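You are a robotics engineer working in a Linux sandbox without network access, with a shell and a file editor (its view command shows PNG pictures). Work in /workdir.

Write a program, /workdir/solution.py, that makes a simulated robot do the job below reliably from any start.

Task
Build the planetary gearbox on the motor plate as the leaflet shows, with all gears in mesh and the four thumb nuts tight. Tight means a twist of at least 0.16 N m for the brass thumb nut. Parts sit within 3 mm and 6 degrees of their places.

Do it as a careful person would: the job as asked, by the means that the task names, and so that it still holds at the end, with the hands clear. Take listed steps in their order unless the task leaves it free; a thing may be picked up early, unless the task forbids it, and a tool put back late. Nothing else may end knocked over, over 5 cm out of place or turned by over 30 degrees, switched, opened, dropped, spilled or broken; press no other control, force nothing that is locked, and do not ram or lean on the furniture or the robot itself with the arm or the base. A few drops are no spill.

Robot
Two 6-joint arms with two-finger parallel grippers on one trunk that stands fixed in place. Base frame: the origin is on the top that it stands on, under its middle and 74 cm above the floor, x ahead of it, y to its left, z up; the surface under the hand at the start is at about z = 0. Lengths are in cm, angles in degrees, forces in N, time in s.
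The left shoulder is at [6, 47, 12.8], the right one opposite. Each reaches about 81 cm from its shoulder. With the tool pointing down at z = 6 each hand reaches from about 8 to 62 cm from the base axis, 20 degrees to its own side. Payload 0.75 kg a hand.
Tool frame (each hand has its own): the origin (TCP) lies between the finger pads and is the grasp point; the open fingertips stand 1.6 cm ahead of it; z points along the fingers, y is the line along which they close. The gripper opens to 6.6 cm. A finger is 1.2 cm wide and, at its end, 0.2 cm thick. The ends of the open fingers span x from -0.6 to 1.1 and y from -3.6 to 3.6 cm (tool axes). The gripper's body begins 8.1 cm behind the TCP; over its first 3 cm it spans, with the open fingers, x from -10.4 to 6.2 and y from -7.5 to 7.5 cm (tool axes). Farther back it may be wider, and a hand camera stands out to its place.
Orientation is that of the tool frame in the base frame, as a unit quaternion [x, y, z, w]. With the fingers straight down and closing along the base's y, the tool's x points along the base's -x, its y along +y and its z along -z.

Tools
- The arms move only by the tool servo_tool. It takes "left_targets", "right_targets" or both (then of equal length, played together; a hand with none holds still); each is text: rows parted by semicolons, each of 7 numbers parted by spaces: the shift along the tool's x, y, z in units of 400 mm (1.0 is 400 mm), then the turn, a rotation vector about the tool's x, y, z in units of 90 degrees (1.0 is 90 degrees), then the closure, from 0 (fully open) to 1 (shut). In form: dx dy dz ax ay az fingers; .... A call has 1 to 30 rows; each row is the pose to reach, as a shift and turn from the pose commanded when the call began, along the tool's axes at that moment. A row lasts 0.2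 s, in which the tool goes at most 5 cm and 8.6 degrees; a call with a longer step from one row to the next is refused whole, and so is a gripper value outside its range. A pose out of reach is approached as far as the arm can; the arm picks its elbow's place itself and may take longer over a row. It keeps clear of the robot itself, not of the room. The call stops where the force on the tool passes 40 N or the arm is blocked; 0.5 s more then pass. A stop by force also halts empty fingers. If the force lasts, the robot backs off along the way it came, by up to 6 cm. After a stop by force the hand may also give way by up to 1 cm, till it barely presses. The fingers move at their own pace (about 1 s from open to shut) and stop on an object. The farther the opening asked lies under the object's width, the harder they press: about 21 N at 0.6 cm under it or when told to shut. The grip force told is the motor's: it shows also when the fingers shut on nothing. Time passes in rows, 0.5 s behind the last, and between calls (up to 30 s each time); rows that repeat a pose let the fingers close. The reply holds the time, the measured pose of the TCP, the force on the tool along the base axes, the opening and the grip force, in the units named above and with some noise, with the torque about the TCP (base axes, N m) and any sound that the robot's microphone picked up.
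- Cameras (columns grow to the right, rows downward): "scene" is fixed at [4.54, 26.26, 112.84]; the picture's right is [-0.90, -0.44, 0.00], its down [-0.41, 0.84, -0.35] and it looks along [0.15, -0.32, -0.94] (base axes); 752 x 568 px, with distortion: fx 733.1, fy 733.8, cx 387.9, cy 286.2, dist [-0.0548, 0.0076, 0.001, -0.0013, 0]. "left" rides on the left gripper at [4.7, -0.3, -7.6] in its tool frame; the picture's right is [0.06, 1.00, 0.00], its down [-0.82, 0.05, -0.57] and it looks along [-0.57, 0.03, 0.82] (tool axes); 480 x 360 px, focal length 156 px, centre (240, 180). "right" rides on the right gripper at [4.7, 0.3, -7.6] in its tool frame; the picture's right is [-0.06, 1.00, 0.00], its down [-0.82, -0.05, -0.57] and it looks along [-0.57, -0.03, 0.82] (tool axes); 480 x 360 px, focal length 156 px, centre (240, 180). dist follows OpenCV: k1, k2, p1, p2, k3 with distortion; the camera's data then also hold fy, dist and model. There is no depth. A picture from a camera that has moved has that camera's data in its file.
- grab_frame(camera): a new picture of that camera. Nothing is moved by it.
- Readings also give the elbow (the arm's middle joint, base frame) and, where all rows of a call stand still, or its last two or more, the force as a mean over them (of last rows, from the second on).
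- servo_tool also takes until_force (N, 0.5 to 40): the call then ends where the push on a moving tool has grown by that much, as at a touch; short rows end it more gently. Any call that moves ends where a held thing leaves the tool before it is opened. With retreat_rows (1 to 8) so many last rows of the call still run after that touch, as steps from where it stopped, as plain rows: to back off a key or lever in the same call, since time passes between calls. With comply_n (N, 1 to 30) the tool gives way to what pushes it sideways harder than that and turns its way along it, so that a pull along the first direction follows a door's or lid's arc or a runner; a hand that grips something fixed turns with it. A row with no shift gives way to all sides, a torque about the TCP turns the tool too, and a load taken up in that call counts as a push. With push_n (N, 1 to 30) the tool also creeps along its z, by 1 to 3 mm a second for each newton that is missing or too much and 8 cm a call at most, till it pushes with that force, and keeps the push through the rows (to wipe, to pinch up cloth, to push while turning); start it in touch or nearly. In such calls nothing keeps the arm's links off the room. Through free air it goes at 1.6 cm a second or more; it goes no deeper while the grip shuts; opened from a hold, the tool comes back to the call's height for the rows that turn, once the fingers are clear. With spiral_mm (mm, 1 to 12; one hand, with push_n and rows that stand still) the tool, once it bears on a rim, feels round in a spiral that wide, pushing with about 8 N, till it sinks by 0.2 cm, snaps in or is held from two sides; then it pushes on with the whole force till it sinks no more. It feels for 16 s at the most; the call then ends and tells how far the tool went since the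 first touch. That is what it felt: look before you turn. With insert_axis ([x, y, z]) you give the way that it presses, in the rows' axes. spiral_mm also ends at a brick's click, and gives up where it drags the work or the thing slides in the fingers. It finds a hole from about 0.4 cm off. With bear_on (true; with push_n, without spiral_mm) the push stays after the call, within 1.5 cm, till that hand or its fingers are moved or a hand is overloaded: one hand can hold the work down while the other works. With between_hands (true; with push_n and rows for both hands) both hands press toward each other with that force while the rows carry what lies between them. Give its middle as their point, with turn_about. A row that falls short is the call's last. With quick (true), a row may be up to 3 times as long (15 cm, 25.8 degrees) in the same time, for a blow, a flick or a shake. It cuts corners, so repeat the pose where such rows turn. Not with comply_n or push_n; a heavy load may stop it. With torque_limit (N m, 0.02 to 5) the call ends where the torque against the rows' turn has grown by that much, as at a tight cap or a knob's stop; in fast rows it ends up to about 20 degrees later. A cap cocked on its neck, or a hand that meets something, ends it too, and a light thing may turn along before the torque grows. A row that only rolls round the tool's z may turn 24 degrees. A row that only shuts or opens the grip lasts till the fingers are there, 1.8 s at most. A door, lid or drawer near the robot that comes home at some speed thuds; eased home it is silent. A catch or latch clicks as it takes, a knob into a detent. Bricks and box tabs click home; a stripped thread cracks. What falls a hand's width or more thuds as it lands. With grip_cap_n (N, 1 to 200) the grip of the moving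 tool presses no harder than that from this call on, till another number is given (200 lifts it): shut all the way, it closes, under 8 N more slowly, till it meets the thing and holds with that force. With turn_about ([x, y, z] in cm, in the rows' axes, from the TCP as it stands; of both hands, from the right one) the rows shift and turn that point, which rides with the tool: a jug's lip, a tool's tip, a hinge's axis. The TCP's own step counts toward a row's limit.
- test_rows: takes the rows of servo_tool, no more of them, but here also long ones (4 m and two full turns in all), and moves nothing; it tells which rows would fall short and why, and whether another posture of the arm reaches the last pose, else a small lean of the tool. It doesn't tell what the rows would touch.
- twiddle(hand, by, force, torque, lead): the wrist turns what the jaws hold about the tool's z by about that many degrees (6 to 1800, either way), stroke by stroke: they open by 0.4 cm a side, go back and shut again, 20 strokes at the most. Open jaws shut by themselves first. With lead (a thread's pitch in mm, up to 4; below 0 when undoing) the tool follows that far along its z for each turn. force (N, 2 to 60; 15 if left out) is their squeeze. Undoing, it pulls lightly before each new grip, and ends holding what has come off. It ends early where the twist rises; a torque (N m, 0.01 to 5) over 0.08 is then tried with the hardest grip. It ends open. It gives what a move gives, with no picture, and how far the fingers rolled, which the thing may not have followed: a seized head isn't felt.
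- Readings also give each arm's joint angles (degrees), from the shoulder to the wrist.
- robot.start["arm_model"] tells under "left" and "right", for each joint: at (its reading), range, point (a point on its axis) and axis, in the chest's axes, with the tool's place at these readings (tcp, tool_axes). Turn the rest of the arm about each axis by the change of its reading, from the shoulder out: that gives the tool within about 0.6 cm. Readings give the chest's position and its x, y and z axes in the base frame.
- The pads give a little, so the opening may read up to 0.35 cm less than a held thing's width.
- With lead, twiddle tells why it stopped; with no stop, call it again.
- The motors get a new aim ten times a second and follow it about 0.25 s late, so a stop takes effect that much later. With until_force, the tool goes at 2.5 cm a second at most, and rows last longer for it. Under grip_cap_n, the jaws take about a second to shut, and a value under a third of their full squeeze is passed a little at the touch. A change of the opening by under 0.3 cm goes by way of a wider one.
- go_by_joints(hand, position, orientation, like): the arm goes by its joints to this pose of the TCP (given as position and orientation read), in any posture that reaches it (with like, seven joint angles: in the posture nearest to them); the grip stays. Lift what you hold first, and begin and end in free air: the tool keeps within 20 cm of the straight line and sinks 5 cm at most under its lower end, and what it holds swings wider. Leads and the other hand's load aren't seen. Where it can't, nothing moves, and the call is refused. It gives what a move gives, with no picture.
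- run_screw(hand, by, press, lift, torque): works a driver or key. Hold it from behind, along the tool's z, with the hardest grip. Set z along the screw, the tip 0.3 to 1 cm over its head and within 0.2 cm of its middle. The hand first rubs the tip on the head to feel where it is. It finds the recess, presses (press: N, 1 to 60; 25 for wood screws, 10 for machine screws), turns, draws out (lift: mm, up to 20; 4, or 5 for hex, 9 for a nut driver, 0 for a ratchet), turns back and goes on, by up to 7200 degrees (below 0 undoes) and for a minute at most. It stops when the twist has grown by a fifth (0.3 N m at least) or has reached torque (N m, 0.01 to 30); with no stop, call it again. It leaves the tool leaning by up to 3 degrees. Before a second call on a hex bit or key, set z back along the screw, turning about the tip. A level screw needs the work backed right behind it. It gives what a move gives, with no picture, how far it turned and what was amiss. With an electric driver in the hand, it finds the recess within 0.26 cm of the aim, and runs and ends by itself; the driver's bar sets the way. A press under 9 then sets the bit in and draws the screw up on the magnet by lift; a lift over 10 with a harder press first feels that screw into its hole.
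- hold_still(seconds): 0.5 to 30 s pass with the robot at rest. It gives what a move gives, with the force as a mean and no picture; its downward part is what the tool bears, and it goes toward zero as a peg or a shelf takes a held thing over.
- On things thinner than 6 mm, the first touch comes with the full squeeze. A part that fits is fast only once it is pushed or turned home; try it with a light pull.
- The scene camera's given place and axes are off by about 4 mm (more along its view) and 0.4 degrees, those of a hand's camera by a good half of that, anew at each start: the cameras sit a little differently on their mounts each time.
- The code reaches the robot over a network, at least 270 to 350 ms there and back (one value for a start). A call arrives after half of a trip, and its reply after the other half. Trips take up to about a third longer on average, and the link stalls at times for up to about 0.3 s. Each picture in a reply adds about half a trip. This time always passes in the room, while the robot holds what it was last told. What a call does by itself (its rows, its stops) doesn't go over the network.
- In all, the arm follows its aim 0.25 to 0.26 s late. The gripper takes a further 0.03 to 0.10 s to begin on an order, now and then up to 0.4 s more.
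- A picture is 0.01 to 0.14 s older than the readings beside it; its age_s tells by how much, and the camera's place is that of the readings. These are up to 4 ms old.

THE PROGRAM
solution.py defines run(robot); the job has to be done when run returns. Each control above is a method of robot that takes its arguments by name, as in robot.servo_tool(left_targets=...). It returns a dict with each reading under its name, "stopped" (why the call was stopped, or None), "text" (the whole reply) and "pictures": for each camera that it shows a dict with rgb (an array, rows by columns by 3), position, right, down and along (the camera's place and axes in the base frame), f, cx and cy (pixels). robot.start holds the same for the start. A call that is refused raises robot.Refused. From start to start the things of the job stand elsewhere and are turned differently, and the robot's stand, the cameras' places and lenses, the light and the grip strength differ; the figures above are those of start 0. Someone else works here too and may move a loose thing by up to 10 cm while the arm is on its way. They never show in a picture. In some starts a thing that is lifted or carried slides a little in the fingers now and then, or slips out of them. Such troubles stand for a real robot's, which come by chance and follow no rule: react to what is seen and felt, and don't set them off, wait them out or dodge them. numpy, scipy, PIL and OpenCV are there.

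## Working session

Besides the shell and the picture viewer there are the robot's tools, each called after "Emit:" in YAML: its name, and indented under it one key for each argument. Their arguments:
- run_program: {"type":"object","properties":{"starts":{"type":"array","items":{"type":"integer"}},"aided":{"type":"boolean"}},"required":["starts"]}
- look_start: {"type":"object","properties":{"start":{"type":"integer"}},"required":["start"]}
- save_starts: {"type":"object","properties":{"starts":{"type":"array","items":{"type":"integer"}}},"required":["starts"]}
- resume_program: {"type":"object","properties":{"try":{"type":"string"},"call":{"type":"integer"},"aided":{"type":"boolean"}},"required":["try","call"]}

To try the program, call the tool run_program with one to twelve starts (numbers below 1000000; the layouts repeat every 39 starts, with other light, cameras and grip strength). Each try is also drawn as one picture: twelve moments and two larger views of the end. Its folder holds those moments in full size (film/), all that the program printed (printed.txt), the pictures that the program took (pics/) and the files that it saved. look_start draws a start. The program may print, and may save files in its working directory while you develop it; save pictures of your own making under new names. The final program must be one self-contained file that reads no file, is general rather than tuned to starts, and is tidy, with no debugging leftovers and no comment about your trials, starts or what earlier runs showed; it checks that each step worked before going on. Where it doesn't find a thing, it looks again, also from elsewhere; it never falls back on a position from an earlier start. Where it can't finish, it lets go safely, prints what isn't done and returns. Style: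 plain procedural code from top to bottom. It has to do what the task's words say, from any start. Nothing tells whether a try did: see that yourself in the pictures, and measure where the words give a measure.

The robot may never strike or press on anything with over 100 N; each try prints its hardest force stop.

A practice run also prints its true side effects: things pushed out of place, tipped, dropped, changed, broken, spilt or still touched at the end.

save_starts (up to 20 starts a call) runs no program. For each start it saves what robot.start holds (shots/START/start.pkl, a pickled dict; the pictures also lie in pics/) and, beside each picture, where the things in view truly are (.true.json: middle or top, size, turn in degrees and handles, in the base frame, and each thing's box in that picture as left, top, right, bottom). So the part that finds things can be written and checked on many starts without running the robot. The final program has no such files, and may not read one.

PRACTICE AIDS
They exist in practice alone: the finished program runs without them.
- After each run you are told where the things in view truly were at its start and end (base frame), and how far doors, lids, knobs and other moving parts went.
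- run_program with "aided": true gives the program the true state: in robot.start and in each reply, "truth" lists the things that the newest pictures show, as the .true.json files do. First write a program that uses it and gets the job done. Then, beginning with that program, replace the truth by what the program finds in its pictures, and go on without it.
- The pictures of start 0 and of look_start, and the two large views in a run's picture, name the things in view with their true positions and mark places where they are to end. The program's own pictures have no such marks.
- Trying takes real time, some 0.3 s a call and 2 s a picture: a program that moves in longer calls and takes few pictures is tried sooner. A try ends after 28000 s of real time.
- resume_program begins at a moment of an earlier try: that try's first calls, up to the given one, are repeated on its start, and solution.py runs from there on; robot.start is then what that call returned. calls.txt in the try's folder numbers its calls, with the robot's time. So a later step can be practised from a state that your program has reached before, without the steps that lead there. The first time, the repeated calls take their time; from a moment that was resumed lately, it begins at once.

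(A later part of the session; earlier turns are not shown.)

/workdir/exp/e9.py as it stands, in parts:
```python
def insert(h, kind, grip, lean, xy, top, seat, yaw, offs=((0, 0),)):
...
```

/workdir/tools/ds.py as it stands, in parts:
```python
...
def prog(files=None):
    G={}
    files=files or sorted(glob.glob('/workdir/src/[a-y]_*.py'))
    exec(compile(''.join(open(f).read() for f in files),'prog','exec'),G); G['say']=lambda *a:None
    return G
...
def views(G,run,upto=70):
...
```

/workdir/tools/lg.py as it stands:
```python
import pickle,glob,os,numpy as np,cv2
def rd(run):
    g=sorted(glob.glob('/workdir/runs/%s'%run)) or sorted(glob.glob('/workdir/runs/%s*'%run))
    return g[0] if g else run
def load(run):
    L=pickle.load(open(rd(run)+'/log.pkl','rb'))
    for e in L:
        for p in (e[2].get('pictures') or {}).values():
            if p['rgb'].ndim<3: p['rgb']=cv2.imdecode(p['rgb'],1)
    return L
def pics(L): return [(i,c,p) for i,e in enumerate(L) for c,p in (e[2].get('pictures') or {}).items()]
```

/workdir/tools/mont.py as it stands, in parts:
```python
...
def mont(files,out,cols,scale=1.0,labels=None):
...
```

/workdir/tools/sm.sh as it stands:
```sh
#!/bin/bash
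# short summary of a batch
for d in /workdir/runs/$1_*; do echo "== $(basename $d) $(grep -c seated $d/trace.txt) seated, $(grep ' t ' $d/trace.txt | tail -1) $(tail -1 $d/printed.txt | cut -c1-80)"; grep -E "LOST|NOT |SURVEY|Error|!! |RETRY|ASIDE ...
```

Emit:
run_program:
  starts: [110,111,112,113,114,115,116,117,118,119,120,121]
  aided: true

```text
start 110: the program ran to its end; ended at 1371 s after 674 calls; force stops 0; side effects: none; picture: runs/043_start110/film.png
truly, at the start (base frame, cm): sun gear middle [25.9, -17.5, 1.7], turned 170.0 degrees; planet bearing middle [34.4, -22.8, 0.6], turned -170.0 degrees; planet gear middle [33.8, -7.4, 1.2], turned 15.0 degrees; pin spacer middle [23.3, -4.9, 1.3], turned -76.0 degrees; planet bearing middle [52.2, -15.3, 0.6], turned -171.0 degrees; planet gear middle [17.3, -3.6, 1.2], turned 75.0 degrees; pin spacer middle [34.6, -18.5, 1.3], turned 118.0 degrees; planet bearing middle [7.2, 12.8, 0.6], turned -74.0 degrees; planet gear middle [39.2, 0.3, 1.2], turned -178.0 degrees; pin spacer middle [45.1, 3.3, 1.3], turned 108.0 degrees; planet bearing middle [44.5, 10.2, 0.6], turned 77.0 degrees; planet gear middle [42.4, 16.3, 1.2], turned 79.0 degrees; pin spacer middle [17.1, 2.9, 1.3], turned -160.0 degrees; ring gear middle [20.7, 33.9, 1.2], turned -83.0 degrees; cross brace middle [38.7, 30.8, 0.5], turned -33.0 degrees; brass thumb nut middle [20.0, 49.1, 0.9], turned -134.0 degrees
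truly, at the end (base frame, cm): sun gear middle [28.5, 10.0, 7.6], turned -174.0 degrees; planet gear middle [31.1, 12.7, 7.1], turned -37.0 degrees; planet gear middle [31.2, 7.4, 7.1], turned 111.0 degrees; planet gear middle [25.9, 7.4, 7.1], turned 102.0 degrees; pin spacer middle [31.2, 12.6, 8.4], turned -143.0 degrees; planet gear middle [25.9, 12.6, 7.1], turned 93.0 degrees; ring gear middle [28.5, 10.0, 7.0], turned -94.0 degrees; cross brace middle [28.5, 10.0, 10.2], turned -135.0 degrees; brass thumb nut middle [25.8, 7.3, 11.5], turned 174.0 degrees; brass thumb nut middle [31.2, 7.3, 11.5], turned -142.0 degrees; brass thumb nut middle [31.2, 12.7, 11.5], turned 139.0 degrees; brass thumb nut middle [25.8, 12.7, 11.5], turned -89.0 degrees; clamp nut middle [22.0, -44.0, 8.4], turned -90.0 degrees; fan guard middle [22.0, -52.0, 6.2], turned -90.0 degrees; cooling fan middle [22.0, -52.0, 5.9], turned -90.0 degrees; clamp nut middle [22.0, -60.0, 8.4], turned -90.0 degrees
The gearbox is built and its four nuts are tight.

start 111: the program ran to its end; ended at 1349 s after 698 calls; force stops 1, the hardest at 40 N; side effects: none; picture: runs/043_start111/film.png
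truly, at the start (base frame, cm): sun gear middle [8.4, -9.5, 1.7], turned 151.0 degrees; planet bearing middle [33.3, 3.2, 0.6], turned 57.0 degrees; planet gear middle [29.4, -5.1, 1.2], turned 176.0 degrees; pin spacer middle [21.6, -18.3, 1.3], turned 114.0 degrees; planet bearing middle [47.6, 16.7, 0.6], turned -92.0 degrees; planet gear middle [16.1, 15.6, 1.2], turned 2.0 degrees; pin spacer middle [42.4, -26.2, 1.3], turned -80.0 degrees; planet bearing middle [50.0, 4.1, 0.6], turned -101.0 degrees; planet gear middle [42.7, -1.1, 1.2], turned -42.0 degrees; pin spacer middle [9.7, 17.5, 1.3], turned -143.0 degrees; planet bearing middle [35.3, -8.1, 0.6], turned 32.0 degrees; planet gear middle [35.9, -20.7, 1.2], turned 70.0 degrees; pin spacer middle [46.8, -15.3, 1.3], turned 30.0 degrees; ring gear middle [38.7, 33.3, 1.2], turned -93.0 degrees; cross brace middle [34.9, 57.5, 0.5], turned 138.0 degrees; brass thumb nut middle [14.5, 21.6, 0.9], turned -107.0 degrees
truly, at the end (base frame, cm): sun gear middle [33.5, 15.0, 7.6], turned -172.0 degrees; planet bearing middle [30.8, 12.4, 6.5], turned -52.0 degrees; planet gear middle [30.8, 12.3, 7.1], turned -21.0 degrees; pin spacer middle [21.6, -18.3, 1.3], turned 114.0 degrees; planet bearing middle [30.8, 17.7, 6.5], turned -176.0 degrees; planet gear middle [36.2, 12.3, 7.1], turned 88.0 degrees; pin spacer middle [42.4, -26.2, 1.3], turned -80.0 degrees; planet gear middle [42.7, -1.1, 1.2], turned -42.0 degrees; pin spacer middle [9.7, 17.5, 1.3], turned -143.0 degrees; planet bearing middle [36.2, 17.6, 6.5], turned -5.0 degrees; planet gear middle [35.9, -20.7, 1.2], turned 70.0 degrees; pin spacer middle [46.8, -15.3, 1.3], turned 30.0 degrees; ring gear middle [38.7, 33.3, 1.2], turned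 -93.0 degrees; cross brace middle [34.9, 57.5, 0.5], turned 138.0 degrees; brass thumb nut middle [14.5, 21.6, 0.9], turned -107.0 degrees; brass thumb nut middle [51.5, 55.4, 0.9], turned -40.0 degrees
Not fitted: 2 planet, 1 ring, 4 spacer, 1 brace, 4 nut

start 112: the program ran to its end; ended at 1740 s after 825 calls; force stops 0; side effects: none; picture: runs/043_start112/film.png
truly, at the start (base frame, cm): sun gear middle [44.5, 7.2, 1.7], turned 67.0 degrees; planet bearing middle [39.4, -13.0, 0.6], turned -138.0 degrees; planet gear middle [40.8, -4.2, 1.2], turned 160.0 degrees; pin spacer middle [16.3, -5.5, 1.3], turned 60.0 degrees; planet bearing middle [16.7, -0.6, 0.6], turned 137.0 degrees; planet gear middle [6.5, -9.9, 1.2], turned 145.0 degrees; pin spacer middle [21.4, -17.5, 1.3], turned -10.0 degrees; planet bearing middle [41.6, 17.1, 0.6], turned 26.0 degrees; planet gear middle [30.7, -8.2, 1.2], turned -54.0 degrees; pin spacer middle [37.8, 9.3, 1.3], turned 147.0 degrees; planet bearing middle [24.2, -13.2, 0.6], turned -139.0 degrees; planet gear middle [33.8, -25.4, 1.2], turned 15.0 degrees; pin spacer middle [28.9, -1.7, 1.3], turned 134.0 degrees; ring gear middle [14.4, 29.7, 1.2], turned -31.0 degrees; cross brace middle [33.7, 27.3, 0.5], turned -7.0 degrees; brass thumb nut middle [18.8, 55.7, 0.9], turned -163.0 degrees
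truly, at the end (base frame, cm): sun gear middle [28.5, 10.0, 7.6], turned 129.0 degrees; planet gear middle [31.1, 12.7, 7.1], turned 100.0 degrees; planet gear middle [31.2, 7.4, 7.1], turned 90.0 degrees; planet gear middle [25.8, 12.6, 7.1], turned -50.0 degrees; pin spacer middle [28.5, 14.2, 7.1], turned 177.0 degrees; planet gear middle [25.9, 7.4, 7.1], turned 40.0 degrees; ring gear middle [28.5, 10.0, 7.0], turned -20.0 degrees; cross brace middle [28.4, 10.0, 10.2], turned -45.0 degrees; brass thumb nut middle [31.1, 7.4, 11.5], turned -4.0 degrees; brass thumb nut middle [25.8, 7.4, 11.5], turned -96.0 degrees; brass thumb nut middle [25.8, 12.7, 11.5], turned 67.0 degrees; brass thumb nut middle [31.1, 12.7, 11.5], turned 136.0 degrees; clamp nut middle [22.0, -44.0, 8.4], turned -90.0 degrees; fan guard middle [22.0, -52.0, 6.2], turned -90.0 degrees; cooling fan middle [22.0, -52.0, 5.9], turned -90.0 degrees; clamp nut middle [22.0, -60.0, 8.4], turned -90.0 degrees
The gearbox is built and its four nuts are tight.

start 113: the program ran to its end; ended at 1428 s after 680 calls; force stops 0; side effects: none; picture: runs/043_start113/film.png
truly, at the start (base frame, cm): sun gear middle [17.7, -3.8, 1.7], turned -169.0 degrees; planet bearing middle [30.5, -28.6, 0.6], turned 46.0 degrees; planet gear middle [44.0, 2.2, 1.2], turned 114.0 degrees; pin spacer middle [45.4, -27.8, 1.3], turned -106.0 degrees; planet bearing middle [19.2, -22.7, 0.6], turned -146.0 degrees; planet gear middle [16.2, 4.4, 1.2], turned 51.0 degrees; pin spacer middle [26.7, -23.3, 1.3], turned 135.0 degrees; planet bearing middle [51.3, -24.4, 0.6], turned 176.0 degrees; planet gear middle [25.5, -15.0, 1.2], turned 150.0 degrees; pin spacer middle [16.4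, -11.1, 1.3], turned -76.0 degrees; planet bearing middle [15.3, -32.0, 0.6], turned 60.0 degrees; planet gear middle [38.0, -15.3, 1.2], turned -99.0 degrees; pin spacer middle [16.4, -15.1, 1.3], turned 162.0 degrees; ring gear middle [30.8, 21.8, 1.2], turned 152.0 degrees; cross brace middle [52.7, 38.2, 0.5], turned 127.0 degrees; brass thumb nut middle [45.5, 24.4, 0.9], turned -135.0 degrees
truly, at the end (base frame, cm): sun gear middle [33.5, 5.0, 7.6], turned 179.0 degrees; planet gear middle [36.1, 7.6, 7.1], turned 167.0 degrees; planet gear middle [30.9, 7.6, 7.1], turned 77.0 degrees; planet gear middle [36.2, 2.5, 7.1], turned -162.0 degrees; planet gear middle [31.0, 2.3, 7.1], turned -92.0 degrees; pin spacer middle [36.2, 7.6, 8.4], turned -174.0 degrees; ring gear middle [33.6, 5.0, 7.0], turned 118.0 degrees; cross brace middle [33.5, 5.0, 10.2], turned -45.0 degrees; brass thumb nut middle [36.2, 7.7, 11.5], turned 96.0 degrees; brass thumb nut middle [30.8, 7.7, 11.5], turned -51.0 degrees; brass thumb nut middle [36.2, 2.3, 11.5], turned 175.0 degrees; brass thumb nut middle [30.8, 2.3, 11.5], turned 111.0 degrees; clamp nut middle [27.0, -49.0, 8.4], turned -90.0 degrees; fan guard middle [27.0, -57.0, 6.2], turned -90.0 degrees; cooling fan middle [27.0, -57.0, 5.9], turned -90.0 degrees; fan deck middle [27.0, -57.0, 4.8], turned -90.0 degrees
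The gearbox is built and its four nuts are tight.

start 114: the program ran to its end; ended at 1437 s after 713 calls; force stops 0; side effects: none; picture: runs/043_start114/film.png
truly, at the start (base frame, cm): sun gear middle [47.5, -13.8, 1.7], turned 153.0 degrees; planet bearing middle [38.8, -23.9, 0.6], turned 133.0 degrees; planet gear middle [45.0, 7.1, 1.2], turned -12.0 degrees; pin spacer middle [17.3, -16.4, 1.3], turned -61.0 degrees; planet bearing middle [14.9, -29.9, 0.6], turned -97.0 degrees; planet gear middle [45.5, -23.9, 1.2], turned 102.0 degrees; pin spacer middle [12.2, -3.9, 1.3], turned 65.0 degrees; planet bearing middle [32.8, -20.0, 0.6], turned 45.0 degrees; planet gear middle [25.3, -10.6, 1.2], turned 114.0 degrees; pin spacer middle [11.9, 3.1, 1.3], turned -23.0 degrees; planet bearing middle [19.9, 2.2, 0.6], turned -55.0 degrees; planet gear middle [37.4, -12.0, 1.2], turned -178.0 degrees; pin spacer middle [35.1, -28.2, 1.3], turned -7.0 degrees; ring gear middle [19.2, 18.3, 1.2], turned -134.0 degrees; cross brace middle [42.6, 25.0, 0.5], turned 101.0 degrees; brass thumb nut middle [27.0, 38.9, 0.9], turned 3.0 degrees
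truly, at the end (base frame, cm): sun gear middle [33.5, 5.0, 7.6], turned -160.0 degrees; planet gear middle [36.1, 7.7, 7.1], turned -45.0 degrees; planet gear middle [30.9, 7.6, 7.1], turned -176.0 degrees; planet gear middle [31.0, 2.4, 7.1], turned 113.0 degrees; pin spacer middle [36.1, 7.6, 8.4], turned -41.0 degrees; planet gear middle [36.2, 2.4, 7.1], turned -135.0 degrees; ring gear middle [33.5, 5.1, 7.0], turned -172.0 degrees; cross brace middle [33.5, 5.0, 10.2], turned 45.0 degrees; brass thumb nut middle [36.1, 7.7, 11.5], turned -75.0 degrees; brass thumb nut middle [36.2, 2.4, 11.5], turned -154.0 degrees; brass thumb nut middle [30.8, 7.7, 11.5], turned -19.0 degrees; brass thumb nut middle [30.8, 2.4, 11.5], turned 145.0 degrees; clamp nut middle [27.0, -49.0, 8.4], turned -90.0 degrees; fan guard middle [27.0, -57.0, 6.2], turned -90.0 degrees; cooling fan middle [27.0, -57.0, 5.9], turned -90.0 degrees; fan deck middle [27.0, -57.0, 4.8], turned -90.0 degrees
The gearbox is built and its four nuts are tight.

start 115: the program ran to its end; ended at 1237 s after 625 calls; force stops 0; side effects: none; picture: runs/043_start115/film.png
truly, at the start (base frame, cm): sun gear middle [44.8, 7.9, 1.7], turned 134.0 degrees; planet bearing middle [17.3, 6.2, 0.6], turned -16.0 degrees; planet gear middle [45.6, -24.1, 1.2], turned 180.0 degrees; pin spacer middle [46.4, -17.9, 1.3], turned 168.0 degrees; planet bearing middle [29.5, -4.5, 0.6], turned 24.0 degrees; planet gear middle [36.1, -14.8, 1.2], turned -70.0 degrees; pin spacer middle [16.4, -19.7, 1.3], turned 51.0 degrees; planet bearing middle [43.8, 2.4, 0.6], turned 155.0 degrees; planet gear middle [26.3, -11.9, 1.2], turned 79.0 degrees; pin spacer middle [21.8, -18.6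, 1.3], turned 58.0 degrees; planet bearing middle [39.2, 25.8, 0.6], turned -166.0 degrees; planet gear middle [15.6, -3.7, 1.2], turned 180.0 degrees; pin spacer middle [36.7, -4.3, 1.3], turned -117.0 degrees; ring gear middle [12.3, 24.8, 1.2], turned 178.0 degrees; cross brace middle [44.0, 46.1, 0.5], turned 121.0 degrees; brass thumb nut middle [26.9, 33.3, 0.9], turned 158.0 degrees
truly, at the end (base frame, cm): sun gear middle [33.5, 10.0, 7.6], turned -149.0 degrees; planet gear middle [36.1, 12.7, 7.1], turned 165.0 degrees; pin spacer middle [36.2, 12.6, 8.4], turned -76.0 degrees; planet gear middle [30.9, 7.4, 7.1], turned -54.0 degrees; planet gear middle [30.9, 12.6, 7.1], turned 94.0 degrees; planet gear middle [36.2, 7.4, 7.1], turned -142.0 degrees; ring gear middle [33.5, 10.1, 7.0], turned 155.0 degrees; cross brace middle [33.5, 10.0, 10.2], turned 45.0 degrees; brass thumb nut middle [36.2, 12.7, 11.5], turned 95.0 degrees; brass thumb nut middle [30.8, 7.3, 11.5], turned 127.0 degrees; brass thumb nut middle [36.2, 7.3, 11.5], turned 174.0 degrees; brass thumb nut middle [30.8, 12.7, 11.5], turned 26.0 degrees; clamp nut middle [27.0, -44.0, 8.4], turned -90.0 degrees; fan guard middle [27.0, -52.0, 6.2], turned -90.0 degrees; cooling fan middle [27.0, -52.0, 5.9], turned -90.0 degrees; clamp nut middle [27.0, -60.0, 8.4], turned -90.0 degrees
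The gearbox is built and its four nuts are tight.

start 116: the program ran to its end; ended at 1318 s after 640 calls; force stops 0; side effects: none; picture: runs/043_start116/film.png
truly, at the start (base frame, cm): sun gear middle [46.6, 1.8, 1.7], turned 81.0 degrees; planet bearing middle [40.9, -23.7, 0.6], turned -20.0 degrees; planet gear middle [25.6, -29.7, 1.2], turned 111.0 degrees; pin spacer middle [31.5, -16.1, 1.3], turned -107.0 degrees; planet bearing middle [44.7, 8.4, 0.6], turned 126.0 degrees; planet gear middle [12.9, -30.3, 1.2], turned 120.0 degrees; pin spacer middle [40.3, -19.3, 1.3], turned 76.0 degrees; planet bearing middle [20.4, -37.3, 0.6], turned 140.0 degrees; planet gear middle [18.7, -2.7, 1.2], turned -16.0 degrees; pin spacer middle [36.7, -12.1, 1.3], turned -109.0 degrees; planet bearing middle [45.4, -15.4, 0.6], turned 155.0 degrees; planet gear middle [32.9, -42.6, 1.2], turned 51.0 degrees; pin spacer middle [23.6, -12.7, 1.3], turned -126.0 degrees; ring gear middle [16.0, 23.8, 1.2], turned -25.0 degrees; cross brace middle [42.3, 19.1, 0.5], turned -47.0 degrees; brass thumb nut middle [22.1, 4.2, 0.9], turned -123.0 degrees
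truly, at the end (base frame, cm): sun gear middle [33.5, 0.0, 7.6], turned 38.0 degrees; planet gear middle [30.9, 2.6, 7.1], turned 171.0 degrees; planet gear middle [36.2, -2.6, 7.1], turned 32.0 degrees; pin spacer middle [30.8, 2.6, 8.4], turned 84.0 degrees; planet gear middle [30.9, -2.6, 7.1], turned -59.0 degrees; planet gear middle [36.1, 2.7, 7.1], turned 142.0 degrees; pin spacer middle [36.2, -2.7, 8.4], turned -148.0 degrees; ring gear middle [33.5, 0.0, 7.0], turned 18.0 degrees; cross brace middle [33.5, 0.0, 10.2], turned -135.0 degrees; brass thumb nut middle [30.8, -2.7, 11.5], turned -112.0 degrees; brass thumb nut middle [36.2, 2.7, 11.5], turned 24.0 degrees; brass thumb nut middle [36.2, -2.7, 11.5], turned -98.0 degrees; brass thumb nut middle [30.8, 2.7, 11.5], turned -105.0 degrees; clamp nut middle [27.0, -54.0, 8.4], turned -90.0 degrees; fan guard middle [27.0, -62.0, 6.2], turned -90.0 degrees; cooling fan middle [27.0, -62.0, 5.9], turned -90.0 degrees
The gearbox is built and its four nuts are tight.

start 117: the program ran to its end; ended at 1337 s after 653 calls; force stops 0; side effects: none; picture: runs/043_start117/film.png
truly, at the start (base frame, cm): sun gear middle [7.6, -20.9, 1.7], turned -109.0 degrees; planet bearing middle [49.7, -0.5, 0.6], turned -67.0 degrees; planet gear middle [16.9, 4.8, 1.2], turned -68.0 degrees; pin spacer middle [30.1, -26.7, 1.3], turned -9.0 degrees; planet bearing middle [44.4, -1.0, 0.6], turned 26.0 degrees; planet gear middle [40.8, 7.0, 1.2], turned -8.0 degrees; pin spacer middle [22.3, -1.1, 1.3], turned 153.0 degrees; planet bearing middle [58.1, -35.8, 0.6], turned -2.0 degrees; planet gear middle [32.0, -37.7, 1.2], turned -160.0 degrees; pin spacer middle [20.0, -15.5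, 1.3], turned -156.0 degrees; planet bearing middle [49.0, -33.0, 0.6], turned -15.0 degrees; planet gear middle [49.1, -19.0, 1.2], turned -79.0 degrees; pin spacer middle [9.8, -12.2, 1.3], turned 152.0 degrees; ring gear middle [29.0, 16.6, 1.2], turned -91.0 degrees; cross brace middle [45.0, 18.4, 0.5], turned -42.0 degrees; brass thumb nut middle [21.1, -5.3, 0.9], turned -71.0 degrees
truly, at the end (base frame, cm): sun gear middle [33.5, -5.0, 7.6], turned -110.0 degrees; planet gear middle [30.9, -7.7, 7.1], turned -101.0 degrees; planet gear middle [30.9, -2.4, 7.1], turned 29.0 degrees; planet gear middle [36.1, -2.4, 7.1], turned -141.0 degrees; planet gear middle [36.2, -7.6, 7.1], turned 110.0 degrees; ring gear middle [33.5, -5.0, 7.0], turned -50.0 degrees; cross brace middle [33.5, -5.0, 10.2], turned -135.0 degrees; brass thumb nut middle [30.8, -7.7, 11.5], turned 167.0 degrees; brass thumb nut middle [36.2, -7.7, 11.5], turned 158.0 degrees; brass thumb nut middle [36.2, -2.3, 11.5], turned 25.0 degrees; brass thumb nut middle [30.8, -2.3, 11.5], turned -133.0 degrees; clamp nut middle [27.0, -59.0, 8.4], turned -90.0 degrees; burnt stepper driver middle [23.5, -49.5, 1.2], turned -76.0 degrees; gear motor middle [23.5, 49.0, 0.9], turned -70.0 degrees; fan guard middle [27.0, -67.0, 6.2], turned -90.0 degrees; cooling fan middle [27.0, -67.0, 5.9], turned -90.0 degrees
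The gearbox is built and its four nuts are tight.

start 118: the program ran to its end; ended at 1219 s after 603 calls; force stops 0; side effects: none; picture: runs/043_start118/film.png
truly, at the start (base frame, cm): sun gear middle [21.4, -9.9, 1.7], turned -155.0 degrees; planet bearing middle [16.8, -21.9, 0.6], turned -16.0 degrees; planet gear middle [12.1, -5.4, 1.2], turned -129.0 degrees; pin spacer middle [40.5, -13.8, 1.3], turned 67.0 degrees; planet bearing middle [13.7, -34.3, 0.6], turned 51.0 degrees; planet gear middle [33.9, -13.7, 1.2], turned -102.0 degrees; pin spacer middle [50.7, -27.1, 1.3], turned -114.0 degrees; planet bearing middle [33.4, 15.2, 0.6], turned -48.0 degrees; planet gear middle [31.2, -35.8, 1.2], turned 122.0 degrees; pin spacer middle [47.1, -14.7, 1.3], turned 160.0 degrees; planet bearing middle [44.5, -25.8, 0.6], turned -63.0 degrees; planet gear middle [46.6, -3.4, 1.2], turned -66.0 degrees; pin spacer middle [55.4, -28.7, 1.3], turned 81.0 degrees; ring gear middle [17.9, 18.1, 1.2], turned -166.0 degrees; cross brace middle [44.2, 19.2, 0.5], turned 78.0 degrees; brass thumb nut middle [40.3, 32.4, 0.9], turned -24.0 degrees
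truly, at the end (base frame, cm): sun gear middle [33.5, 0.0, 7.6], turned -131.0 degrees; planet gear middle [30.8, 2.6, 7.1], turned -95.0 degrees; planet gear middle [30.9, -2.6, 7.1], turned -108.0 degrees; planet gear middle [36.1, -2.6, 7.1], turned 84.0 degrees; planet gear middle [36.1, 2.7, 7.1], turned -85.0 degrees; ring gear middle [33.4, 0.0, 7.0], turned -173.0 degrees; cross brace middle [33.5, 0.0, 10.2], turned 45.0 degrees; brass thumb nut middle [30.8, 2.7, 11.5], turned -42.0 degrees; brass thumb nut middle [36.2, 2.7, 11.5], turned 45.0 degrees; brass thumb nut middle [36.2, -2.7, 11.5], turned -112.0 degrees; brass thumb nut middle [30.8, -2.7, 11.5], turned -79.0 degrees; clamp nut middle [27.0, -54.0, 8.4], turned -90.0 degrees; fan guard middle [27.0, -62.0, 6.2], turned -90.0 degrees; cooling fan middle [27.0, -62.0, 5.9], turned -90.0 degrees; burnt stepper driver middle [23.5, -44.5, 1.2], turned -76.0 degrees; fan deck middle [27.0, -62.0, 4.8], turned -90.0 degrees
The gearbox is built and its four nuts are tight.

start 119: the program ran to its end; ended at 1234 s after 620 calls; force stops 0; side effects: none; picture: runs/043_start119/film.png
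truly, at the start (base frame, cm): sun gear middle [34.2, -29.5, 1.7], turned 80.0 degrees; planet bearing middle [27.5, -16.0, 0.6], turned -174.0 degrees; planet gear middle [10.2, 0.9, 1.2], turned 71.0 degrees; pin spacer middle [32.7, -20.0, 1.3], turned -85.0 degrees; planet bearing middle [21.1, 0.8, 0.6], turned 140.0 degrees; planet gear middle [47.2, -29.8, 1.2], turned -169.0 degrees; pin spacer middle [21.0, -28.7, 1.3], turned -6.0 degrees; planet bearing middle [12.1, -20.8, 0.6], turned 116.0 degrees; planet gear middle [12.2, -10.7, 1.2], turned 61.0 degrees; pin spacer middle [29.7, -35.8, 1.3], turned -178.0 degrees; planet bearing middle [49.1, 6.5, 0.6], turned -75.0 degrees; planet gear middle [42.5, -18.3, 1.2], turned 152.0 degrees; pin spacer middle [14.6, -24.8, 1.3], turned -14.0 degrees; ring gear middle [26.3, 22.9, 1.2], turned -89.0 degrees; cross brace middle [43.5, 16.7, 0.5], turned -178.0 degrees; brass thumb nut middle [59.1, 27.5, 0.9], turned -176.0 degrees
truly, at the end (base frame, cm): sun gear middle [33.5, 0.0, 7.6], turned 136.0 degrees; planet gear middle [30.8, 2.6, 7.1], turned -173.0 degrees; planet gear middle [36.1, 2.7, 7.1], turned -165.0 degrees; pin spacer middle [30.9, -2.7, 8.4], turned -4.0 degrees; planet gear middle [36.2, -2.6, 7.1], turned -35.0 degrees; pin spacer middle [36.2, -2.6, 8.4], turned -144.0 degrees; planet gear middle [31.0, -2.7, 7.1], turned 177.0 degrees; pin spacer middle [30.9, 2.7, 8.4], turned -20.0 degrees; ring gear middle [33.5, -0.1, 7.0], turned -111.0 degrees; cross brace middle [33.5, 0.1, 10.2], turned 135.0 degrees; brass thumb nut middle [36.2, -2.6, 11.5], turned 67.0 degrees; brass thumb nut middle [36.2, 2.7, 11.5], turned -133.0 degrees; brass thumb nut middle [30.8, -2.6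, 11.5], turned 16.0 degrees; brass thumb nut middle [30.8, 2.7, 11.5], turned -34.0 degrees; clamp nut middle [27.0, -54.0, 8.4], turned -90.0 degrees; fan guard middle [27.0, -62.0, 6.2], turned -90.0 degrees
The gearbox is built and its four nuts are tight.

start 120: the program ran to its end; ended at 1852 s after 1044 calls; force stops 0; side effects: none; picture: runs/043_start120/film.png
truly, at the start (base frame, cm): sun gear middle [14.5, -9.7, 1.7], turned 154.0 degrees; planet bearing middle [23.4, -40.4, 0.6], turned 128.0 degrees; planet gear middle [19.2, 19.0, 1.2], turned -21.0 degrees; pin spacer middle [21.2, -11.0, 1.3], turned -40.0 degrees; planet bearing middle [57.9, -24.2, 0.6], turned 146.0 degrees; planet gear middle [10.1, 5.3, 1.2], turned -61.0 degrees; pin spacer middle [34.0, -23.1, 1.3], turned 74.0 degrees; planet bearing middle [23.9, -22.4, 0.6], turned -38.0 degrees; planet gear middle [-0.3, -19.2, 1.2], turned 115.0 degrees; pin spacer middle [38.9, -20.9, 1.3], turned -151.0 degrees; planet bearing middle [42.9, -25.0, 0.6], turned 166.0 degrees; planet gear middle [31.7, -16.0, 1.2], turned 92.0 degrees; pin spacer middle [6.7, -21.0, 1.3], turned -4.0 degrees; ring gear middle [24.1, 33.5, 1.2], turned 0.0 degrees; cross brace middle [41.0, 0.1, 0.5], turned -12.0 degrees; brass thumb nut middle [7.1, 33.9, 0.9], turned 50.0 degrees
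truly, at the end (base frame, cm): sun gear middle [28.5, 5.0, 7.6], turned 162.0 degrees; planet gear middle [31.2, 2.4, 7.1], turned -13.0 degrees; planet gear middle [31.1, 7.7, 7.1], turned 0.0 degrees; planet gear middle [25.9, 2.3, 7.1], turned 37.0 degrees; pin spacer middle [31.2, 7.7, 8.4], turned -139.0 degrees; planet gear middle [25.9, 7.6, 7.1], turned 129.0 degrees; ring gear middle [28.4, 5.0, 7.0], turned -35.0 degrees; cross brace middle [28.5, 5.1, 10.2], turned 45.0 degrees; brass thumb nut middle [25.8, 2.3, 11.5], turned 162.0 degrees; brass thumb nut middle [31.2, 7.7, 11.5], turned -81.0 degrees; brass thumb nut middle [31.2, 2.3, 11.5], turned 161.0 degrees; brass thumb nut middle [25.8, 7.7, 11.5], turned 134.0 degrees; clamp nut middle [22.0, -49.0, 8.4], turned -90.0 degrees; fan guard middle [22.0, -57.0, 6.2], turned -90.0 degrees; cooling fan middle [22.0, -57.0, 5.9], turned -90.0 degrees; fan deck middle [22.0, -57.0, 4.8], turned -90.0 degrees
truly, parts that move: teal kit box right back ear turns from 90 (shut) to 0 (open) degrees: 0 at the start, 0 to 0 on the way, 0 at the end; teal kit box right lid wing turns from 90 (shut) to 0 (open) degrees: 0 at the start, 0 to 0 on the way, 0 at the end; teal kit box right side turns from 90 (shut) to 0 (open) degrees: 0 at the start, 0 to 0 on the way, 0 at the end
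The gearbox is built and its four nuts are tight.

start 121: the program ran to its end; ended at 1459 s after 710 calls; force stops 0; side effects: none; picture: runs/043_start121/film.png
truly, at the start (base frame, cm): sun gear middle [30.1, -10.7, 1.7], turned -116.0 degrees; planet bearing middle [21.5, -28.4, 0.6], turned -17.0 degrees; planet gear middle [13.0, -5.2, 1.2], turned -12.0 degrees; pin spacer middle [31.6, -21.4, 1.3], turned -124.0 degrees; planet bearing middle [11.6, -22.2, 0.6], turned -18.0 degrees; planet gear middle [20.2, -14.6, 1.2], turned 135.0 degrees; pin spacer middle [40.0, -8.8, 1.3], turned -18.0 degrees; planet bearing middle [5.8, -28.5, 0.6], turned -101.0 degrees; planet gear middle [42.3, -2.7, 1.2], turned -140.0 degrees; pin spacer middle [34.1, -32.9, 1.3], turned 43.0 degrees; planet bearing middle [39.5, -12.3, 0.6], turned 176.0 degrees; planet gear middle [51.1, -26.1, 1.2], turned 168.0 degrees; pin spacer middle [27.2, -28.4, 1.3], turned 75.0 degrees; ring gear middle [5.0, 16.0, 1.2], turned 113.0 degrees; cross brace middle [36.2, 22.0, 0.5], turned 169.0 degrees; brass thumb nut middle [35.4, 38.6, 0.9], turned 67.0 degrees
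truly, at the end (base frame, cm): sun gear middle [28.5, 5.0, 7.6], turned -78.0 degrees; planet gear middle [31.2, 2.5, 7.1], turned 9.0 degrees; planet gear middle [25.9, 2.3, 7.1], turned 98.0 degrees; planet gear middle [25.9, 7.5, 7.1], turned -92.0 degrees; pin spacer middle [31.1, 7.6, 8.4], turned 77.0 degrees; planet gear middle [31.0, 7.6, 7.1], turned -80.0 degrees; ring gear middle [28.4, 5.0, 7.0], turned 145.0 degrees; cross brace middle [28.5, 5.0, 10.2], turned 135.0 degrees; brass thumb nut middle [25.8, 7.7, 11.5], turned 37.0 degrees; brass thumb nut middle [25.8, 2.3, 11.5], turned -164.0 degrees; brass thumb nut middle [31.2, 2.3, 11.5], turned 1.0 degrees; brass thumb nut middle [31.2, 7.7, 11.5], turned -158.0 degrees; clamp nut middle [22.0, -49.0, 8.4], turned -90.0 degrees; fan guard middle [22.0, -57.0, 6.2], turned -90.0 degrees; cooling fan middle [22.0, -57.0, 5.9], turned -90.0 degrees; fan deck middle [22.0, -57.0, 4.8], turned -90.0 degrees
The gearbox is built and its four nuts are tight.
```

```bash
cd /workdir; tools/sm.sh 043 140 14
```

```text
== 043_start110 19 seated,  605 t 1215.8 The gearbox is built and its four nuts are tight.
 279 !!  stopped in row 9 (left hand): the held thing left the tool;  {}
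 279 LOST ring [18.75 21.34 17.  ] 0.0
 289 SURVEY
 609 !!  None {'left hand out of reach, approached as far as the arm can': "row 4 (row 4: the arm would meet the robot's body; short by 0.8 
 610 !!  None {'left hand out of reach, approached as far as the arm can': "row 1 (row 1: the arm would meet the robot's body; short by 0.8 
 611 !!  None {'left hand out of reach, approached as far as the arm can': "row 1 (row 1: the arm would meet the robot's body; short by 0.6 
 613 !!  None {'left hand out of reach, approached as far as the arm can': "row 1 (row 1: the arm would meet the robot's body; short by 1.1 
 615 !!  None {'left hand out of reach, approached as far as the arm can': "row 5 (row 5: the arm would meet the robot's body; short by 0.4 
 617 !!  None {'left hand out of reach, approached as far as the arm can': "row 1 (row 1: the arm would meet the robot's body; short by 0.4 
 619 !!  None {'left hand out of reach, approached as far as the arm can': "row 3 (row 3: the arm would meet the robot's body; short by 0.4 
== 043_start111 7 seated,  686 t 1321.8 Not fitted: 2 planet, 1 ring, 4 spacer, 1 brace, 4 nut
 137 !!  None {'left hand out of reach, approached as far as the arm can': 'row 1 (row 1: joint 5 at its end (1 is at the shoulder); short b
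 139 !!  None {'left hand out of reach, approached as far as the arm can': 'row 1 (row 1: joint 5 at its end (1 is at the shoulder); short b
 139 ASIDE
 165    NOT THERE
 168    NOT THERE
 203 !!  None {'left hand out of reach, approached as far as the arm can': 'row 9 (row 9: joint 5 at its end (1 is at the shoulder); short b
 205 !!  None {'left hand out of reach, approached as far as the arm can': 'row 1 (row 1: joint 5 at its end (1 is at the shoulder); short b
 270    NOT THERE
 301 !!  stopped in row 8 (right hand): the force on the tool passed its limit at 40 N (the readings are from after the stop);  {}
 304    NOT THERE
 312 !!  None {'right hand out of reach, approached as far as the arm can': 'row 13 (row 13: joint 5 at its end (1 is at the shoulder); shor
 314 !!  None {'right hand out of reach, approached as far as the arm can': 'row 1 (row 1: joint 5 at its end (1 is at the shoulder); short 
 323 !!  None {'right hand out of reach, approached as far as the arm can': 'row 15 (row 15: joint 5 at its end (1 is at the shoulder); shor
 325 !!  None {'right hand out of reach, approached as far as the arm can': 'row 2 (row 2: joint 5 at its end (1 is at the shoulder); short 
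== 043_start112 20 seated,  770 t 1603.5 The gearbox is built and its four nuts are tight.
 234    CAUGHT 3.46
 323 !!  stopped in row 10 (right hand): the held thing left the tool;  {}
 323 LOST spacer [26.    4.06 14.52] 0.0
 366    NOT THERE
 377    NOT THERE
 387    NOT THERE
 398    NOT THERE
 407    NOT THERE
 481    RETRY brace False None 4.786839906918298
 508 ASIDE
 545 ASIDE
 637 !!  stopped in row 9 (left hand): the held thing left the tool;  {}
 637 LOST nut [40.87 41.94 16.78] 0.0
 757    NOT THERE
== 043_start113 19 seated,  624 t 1292.0 The gearbox is built and its four nuts are tight.
 252 SURVEY
 300    NOT THERE
 310    NOT THERE
== 043_start114 19 seated,  656 t 1301.4 The gearbox is built and its four nuts are tight.
 270 SURVEY
 316    NOT THERE
 438    NOT THERE
== 043_start115 19 seated,  571 t 1104.5 The gearbox is built and its four nuts are tight.
== 043_start116 19 seated,  583 t 1175.2 The gearbox is built and its four nuts are tight.
 361    SLID [-0.56  0.98  0.    0.24 -0.04 -0.38] 0.76
== 043_start117 19 seated,  592 t 1190.5 The gearbox is built and its four nuts are tight.
 196    CAUGHT 3.35
== 043_start118 19 seated,  540 t 1072.5 The gearbox is built and its four nuts are tight.
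 235    CAUGHT 3.34
== 043_start119 19 seated,  562 t 1088.0 The gearbox is built and its four nuts are tight.
 155    NOT THERE close
== 043_start120 19 seated,  992 t 1721.3 The gearbox is built and its four nuts are tight.
 203    NOT THERE
 552 !!  None {'left hand out of reach, approached as far as the arm can': "row 1 (row 1: the arm would meet the robot's body; short by 0.5 
 553 !!  None {'left hand out of reach, approached as far as the arm can': "row 1 (row 1: the arm would meet the robot's body; short by 1.1 
 554 !!  None {'left hand out of reach, approached as far as the arm can': "row 1 (row 1: the arm would meet the robot's body; short by 0.6 
 556 !!  None {'left hand out of reach, approached as far as the arm can': "row 1 (row 1: the arm would meet the robot's body; short by 1.3 
 557 !!  None {'left hand out of reach, approached as far as the arm can': "row 1 (row 1: the arm would meet the robot's body; short by 1.3 
 558 !!  None {'left hand out of reach, approached as far as the arm can': "row 1 (row 1: the arm would meet the robot's body; short by 0.6 
 560 !!  None {'left hand out of reach, approached as far as the arm can': "row 1 (row 1: the arm would meet the robot's body; short by 1.2 
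 561 !!  None {'left hand out of reach, approached as far as the arm can': "row 1 (row 1: the arm would meet the robot's body; short by 1.2 
 562 !!  None {'left hand out of reach, approached as far as the arm can': "row 1 (row 1: the arm would meet the robot's body; short by 0.6 
 563    NOT THERE close
 574 !!  None {'left hand out of reach, approached as far as the arm can': "row 2 (row 2: the arm would meet the robot's body; short by 1.2 
 575 !!  None {'left hand out of reach, approached as far as the arm can': "row 1 (row 1: the arm would meet the robot's body; short by 1.2 
 576 !!  None {'left hand out of reach, approached as far as the arm can': "row 1 (row 1: the arm would meet the robot's body; short by 0.7 
== 043_start121 19 seated,  654 t 1320.4 The gearbox is built and its four nuts are tight.
 269    NOT THERE
 276 SURVEY
 320 SURVEY
 646 !!  None {'left hand out of reach, approached as far as the arm can': 'row 16 (row 16: joint 5 at its end (1 is at the shoulder); short
 648 !!  None {'left hand out of reach, approached as far as the arm can': 'row 1 (row 1: joint 5 at its end (1 is at the shoulder); short b
```

```bash
cd /workdir; grep -n "MOVE bearing" runs/043_start111/trace.txt | cut -c1-120; awk '/MOVE planet/{f=1} f' runs/043_start111/trace.txt | grep -v " plate \| rests \| locate \| miss " | cut -c1-130 | head -75
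```

```text
44: 108 MOVE bearing [47.97 16.45] left (0, 0) 1 32.2 0 TRUE [47.6, 16.7] yaw -92.0 tilt 0 z 0.0
63: 127 MOVE bearing [50.5   3.68] left (-20, 0) 3 39.4 0 TRUE [50.0, 4.1] yaw -101.0 tilt 0 z 0.0
75: 145 MOVE bearing [39.   33.03] left (0, 0) 3 0.2 0 TRUE [38.9, 33.1] yaw 63.0 tilt 0 z 0.0
94: 163 MOVE bearing [35.57 -8.53] left (-30, 0) [array([45., 45.,  0.])] 47.3 0 TRUE [35.3, -8.1] yaw 32.0 tilt 0 z 0.0
99: 165 MOVE bearing [35.52 -8.25] left (43, 1) [] 35.6 90 TRUE [35.3, -8.1] yaw 32.0 tilt 0 z 0.0
106: 177 MOVE bearing [33.42  3.02] left (-20, 0) 2 50.9 0 TRUE [33.3, 3.2] yaw 57.0 tilt 0 z 0.0
129: 202 MOVE bearing [35.06 -9.08] left (-30, 0) 0 58.2 0 TRUE [35.3, -8.1] yaw 32.0 tilt 0 z 0.0
136: 214 MOVE bearing [35.06 -9.08] left (-30, 0) 0 60.2 0 TRUE [35.3, -8.1] yaw 32.0 tilt 0 z 0.0
 234 MOVE planet [16.25 15.29] left (30, 0) [array([45., 45.,  0.])] 25.0 0 TRUE [16.1, 15.6] yaw 2.0 tilt 0 z 0.0
 242    held [ 0.11  1.28  0.    0.12 -0.01 -0.18] 0.78 2.79
 242    relay
 242    put [45. 45.  0.] 0.0
 248 t 491.6
 248 MOVE planet [45.08 45.07] left (0, 0) 3 0.0 0 TRUE [44.9, 45.0] yaw 139.0 tilt 0 z 0.0
 255    held [-0.21 -0.9  -0.   -0.06 -0.01  0.05] 0.84 2.78
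 257    held [ 0.63 -0.71  0.   -0.04  0.01 -0.03] 0.92 2.78
 260    held [ 0.39 -1.56  0.   -0.02  0.01  0.03] 0.86 2.78
 260    above [-0.01  0.05  2.28] TRUE [36.2, 12.3] yaw 88.0 tilt 1 z 8.0
 261    worked [-0.03  0.06  0.75] 0.85 [0.4, 0.2, 1.1]
 263    down [0.04 0.03 0.22] [0.5, 0.3, 12.0] TRUE [36.2, 12.3] yaw 88.0 tilt 1 z 5.9
 266    seated [0.03 0.01 0.01] 0.72 TRUE [36.2, 12.3] yaw 88.0 tilt 0 z 6.0
 266 t 521.6
 266 MOVE planet [42.95 -1.25] right (20, 0) [array([18.,  0.,  0.])] 40.3 0 TRUE [42.7, -1.1] yaw -42.0 tilt 0 z 0.0
 270    NOT THERE
 272    look round 0 1 3
 274    look round 100 1 3
 277    look round -100 1 3
 277 t 551.5
 277 MOVE planet [29.59 -5.23] left (-20, 0) 2 41.8 0 TRUE [29.4, -5.1] yaw 176.0 tilt 0 z 0.0
 286    held [-0.32 -0.53  0.   -0.26 -0.01  0.09] 0.77 2.82
 289    held [ 0.26 -0.88 -0.   -0.23 -0.01  0.06] 0.82 2.82
 292    held [ 0.31 -0.52  0.   -0.24  0.    0.14] 0.92 2.82
 292    above [-0.06  0.01  2.41] TRUE [30.8, 12.3] yaw -21.0 tilt 1 z 8.1
 293    worked [-0.1   0.    0.76] 0.85 [-0.4, -0.7, 0.9]
 295    down [-0.09 -0.03  0.21] [2.8, -5.2, 0.2] TRUE [30.7, 12.3] yaw -21.0 tilt 0 z 5.9
 298    seated [-0.06 -0.03  0.18] 0.71 TRUE [30.8, 12.3] yaw -21.0 tilt 0 z 6.0
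 298 t 593.6
 298 MOVE planet [ 63.22 -27.57] right (-30, 0) [array([21.,  0.,  0.])] 231.4 0 TRUE [35.9, -20.7] yaw 70.0 tilt 0 z 0.0
 301 !! servo_tool stopped in row 8 (right hand): the force on the tool passed its limit at 40 N (the readings are from after the 
 304    NOT THERE
 306    look round 0 0 2
 308    look round 100 0 2
 311    look round -100 0 2
 311 t 632.0
 311 MOVE planet [ 35.61 -20.99] right (-30, 0) [array([18.,  3.,  0.])] 716.0 0 TRUE [35.9, -20.7] yaw 70.0 tilt 0 z 0.0
 312 !! servo_tool None {'right hand out of reach, approached as far as the arm can': 'row 13 (row 13: joint 5 at its end (1 is at
 314 !! servo_tool None {'right hand out of reach, approached as far as the arm can': 'row 1 (row 1: joint 5 at its end (1 is at t
 317    look round 0 0 2
 319    look round 100 0 2
 322    look round -100 0 2
 322 t 656.5
 322 MOVE planet [ 35.61 -20.99] right (-30, 0) [array([18.,  3.,  0.])] 718.0 0 TRUE [35.9, -20.7] yaw 70.0 tilt 0 z 0.0
 323 !! servo_tool None {'right hand out of reach, approached as far as the arm can': 'row 15 (row 15: joint 5 at its end (1 is at
 325 !! servo_tool None {'right hand out of reach, approached as far as the arm can': 'row 2 (row 2: joint 5 at its end (1 is at t
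 328    look round 0 0 2
 330    look round 100 0 2
 333    look round -100 0 2
 333 t 680.2
 333 MOVE planet [ 35.61 -20.99] right (-30, 0) [array([18.,  3.,  0.])] 720.0 0 TRUE [35.9, -20.7] yaw 70.0 tilt 0 z 0.0
 334 !! servo_tool None {'right hand out of reach, approached as far as the arm can': 'row 15 (row 15: joint 5 at its end (1 is at
 337    NOT THERE
 338 !! servo_tool None {'right hand out of reach, approached as far as the arm can': 'row 7 (row 7: joint 5 at its end (1 is at t
 341    look round 0 0 2
 343    look round 100 0 2
 346    look round -100 0 2
 346 t 710.0
 346 SURVEY
 390 t 782.9
 390 MOVE planet [41.9  -0.01] right (10, 0) [array([18.,  0.,  0.])] 21.6 0 TRUE [42.7, -1.1] yaw -42.0 tilt 0 z 0.0
 393    NOT THERE
 395    look round 0 0 2
 397    look round 100 0 2
 400    look round -100 0 2
 400 t 813.3
 400 MOVE planet [33.62 56.36] left (0, 0) 1 2.0 0 TRUE [36.2, 12.3] yaw 88.0 tilt 0 z 6.0
 403    NOT THERE
 405    look round 0 0 2
 407    look round 100 0 2
 410    look round -100 0 2
 410 t 837.4
 410 MOVE planet [20.94 15.37] left (0, 0) 1 13.1 0 TRUE [30.8, 12.3] yaw -21.0 tilt 0 z 6.0
 412    NOT THERE
 414    look round 0 0 2
```

```bash
cd /workdir; head -43 runs/043_start111/trace.txt | grep -v " rests \| held \| miss " | cut -c1-150 | head -30; cat > tools/mp.py <<'EOF'
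import sys,re; sys.path.insert(0,'/workdir/tools')
from ds import *
G=prog(); run=sys.argv[1]; d=rd(run)
s=min(int(re.findall(r'state_(\d+)',f)[0]) for f in glob.glob(d+'/state_*.pkl'))
arm,job=pickle.load(open(d+'/state_%d.pkl'%s,'rb')); print(job['wood'],job['plate'],job['placers'],job['scene shift'])
L,V=views(G,run,s+1); G['JOB']['wood']=job['wood']
room=np.load(d+'/room.npz')['room'].astype(float); h=(room<0).sum(0)
im=cv2.applyColorMap(np.uint8(h*10)[::-1,::-1],cv2.COLORMAP_JET); im=cv2.resize(im,(480,264),interpolation=cv2.INTER_NEAREST); im=np.r_[im,np.zeros((96,480,3),np.uint8)]
ims=[im];lab=['map']
for k in map(int,sys.argv[2:]):
    v=V[k]; r=cv2.resize(v['rgb'][...,::-1],(480,360)); m=G['colour_masks'](v)
    o=np.zeros(v['rgb'].shape,np.uint8); o[m['flat']]=(60,120,160); o[m['wood']]=(100,180,220); o[m['planet']]=255
    ims+=[r,cv2.resize(o,(480,360))]; lab+=[v['name']+str(v['i']),'']
mont(ims,'/workdir/view/a.png',3,1,lab); print([(k,v['name'][0]) for k,v in enumerate(V)])
EOF
rm -f view/a.png; python tools/mp.py 043_start111 5 15 19 23
```

```text
  49 left plate [33.5  15.25  0.  ] [-0.64 -1.14  1.25  0.31 -0.34 -0.21] 4 1.0
  51 left plate [33.75 14.71  0.  ] [ 0.31 -0.37  1.32 -0.01  0.11  0.08] 4 1.0
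  54 left plate [33.6  15.06  0.  ] [-0.3  -0.43  0.34 -0.02 -0.24 -0.16] 4 1.0
  56 left plate [33.9  14.76  0.  ] [ 0.12 -0.31  0.36  0.23  0.06  0.2 ] 4 0.94
  58 left plate [33.5  15.24  0.  ] [ 0.06  0.24  0.32 -0.   -0.01 -0.24] 4 0.92
  58 left [ 0.28  0.13 -0.09 -0.5  -0.13  2.03] [33.62 14.9  -0.  ]
  62 right plate [35.87 15.4   0.  ] [ 4.9  -5.57 -3.72  2.62  3.47  1.82] 4 0.51
  64 right plate [36.12 15.4   0.  ] [ 6.81 -6.44  1.36  0.9   3.73  2.02] 4 0.3
  66 right plate [35.37 15.65  0.  ] [-0.17 -2.86 -3.87  1.94  0.92  1.31] 4 0.55
  68 right plate [35.62 15.65  0.  ] [ 2.13  0.91 -1.01 -1.71  1.64  0.79] 4 0.56
  70 right plate [36.37 15.4   0.  ] [ 5.81 -5.96 -3.47  2.21  4.04  2.22] 4 0.54
  72 right plate [36.12 15.4   0.  ] [ 0.42 -3.06  2.61 -0.16  0.34  2.09] 2 0.26
  74 right plate [35.62 15.4   0.  ] [ 4.83 -6.12 -3.13  2.86  3.44  1.34] 4 0.46
  74 right [0. 0. 0. 0. 0. 0.] [33.62 14.9  -0.  ]
  74 t 123.1
  74 MOVE sun [ 8.34 -9.66] left (40, 0) [array([45., 45.,  0.])] 19.4 0 TRUE [8.4, -9.5] yaw 151.0 tilt 0 z 0.0
  79    locate [ 8.58 -9.6  -0.06] 221.4 0.89 56 56 by [ 0.24  0.07 -0.06]
  81    locate [ 8.55 -9.59 -0.09] 221.4 0.79 56 56 by [-0.02  0.   -0.03]
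  84    relay
  84    put [45. 45.  0.] 0.5
  90 t 169.0
  90 MOVE sun [45.14 45.06] left (0, 0) 0 1.2 0 TRUE [45.1, 45.0] yaw -84.0 tilt 0 z 0.0
  92    locate [45.24 45.01  0.  ] -2.9 0.95 56 56 by [ 0.1  -0.06  0.  ]
  94    locate [45.21 45.05 -0.02] -2.9 0.84 56 56 by [-0.03  0.04 -0.03]
  99    plate [-0.04 -0.07 -0.05  0.03 -0.03 -0.  ] 3 0.98 133
 102    plate [ 0.   -0.14 -0.04  0.02  0.01  0.01] 4 0.99 136
 102    above [-0.02  0.11  3.18] TRUE [33.5, 15.0] yaw -171.0 tilt 1 z 9.0
 103    worked [-0.03  0.07  1.7 ] 1.75 [1.0, -0.7, 1.6]
 105    plate [ 0.1  -0.11 -0.09 -0.01  0.04  0.02] 4 0.99 86
 105    down [-0.05  0.03  0.09] [4.0, -2.7, 0.6] TRUE [33.5, 15.0] yaw -170.0 tilt 0 z 5.9
{'scene': array([1.59, 1.32, 1.  ], dtype=float32), 'right': array([1.5 , 1.23, 1.  ], dtype=float32), 'left': array([1.46, 1.27, 1.  ], dtype=float32)} [33.62 14.9  -0.  ] ['left'] [-0.38 -0.35 -0.  ]
[(0, 's'), (1, 'r'), (2, 'l'), (3, 'l'), (4, 'l'), (5, 'l'), (6, 'l'), (7, 'l'), (8, 'l'), (9, 'l'), (10, 'l'), (11, 'l'), (12, 'l'), (13, 'r'), (14, 'r'), (15, 'r'), (16, 'r'), (17, 'r'), (18, 'r'), (19, 'r'), (20, 'r'), (21, 'r'), (22, 'r'), (23, 's'), (24, 'l'), (25, 'l'), (26, 'l'), (27, 'l'), (28, 'l'), (29, 'r'), (30, 'r'), (31, 'r'), (32, 'r'), (33, 'r'), (34, 'r'), (35, 'r')]
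```

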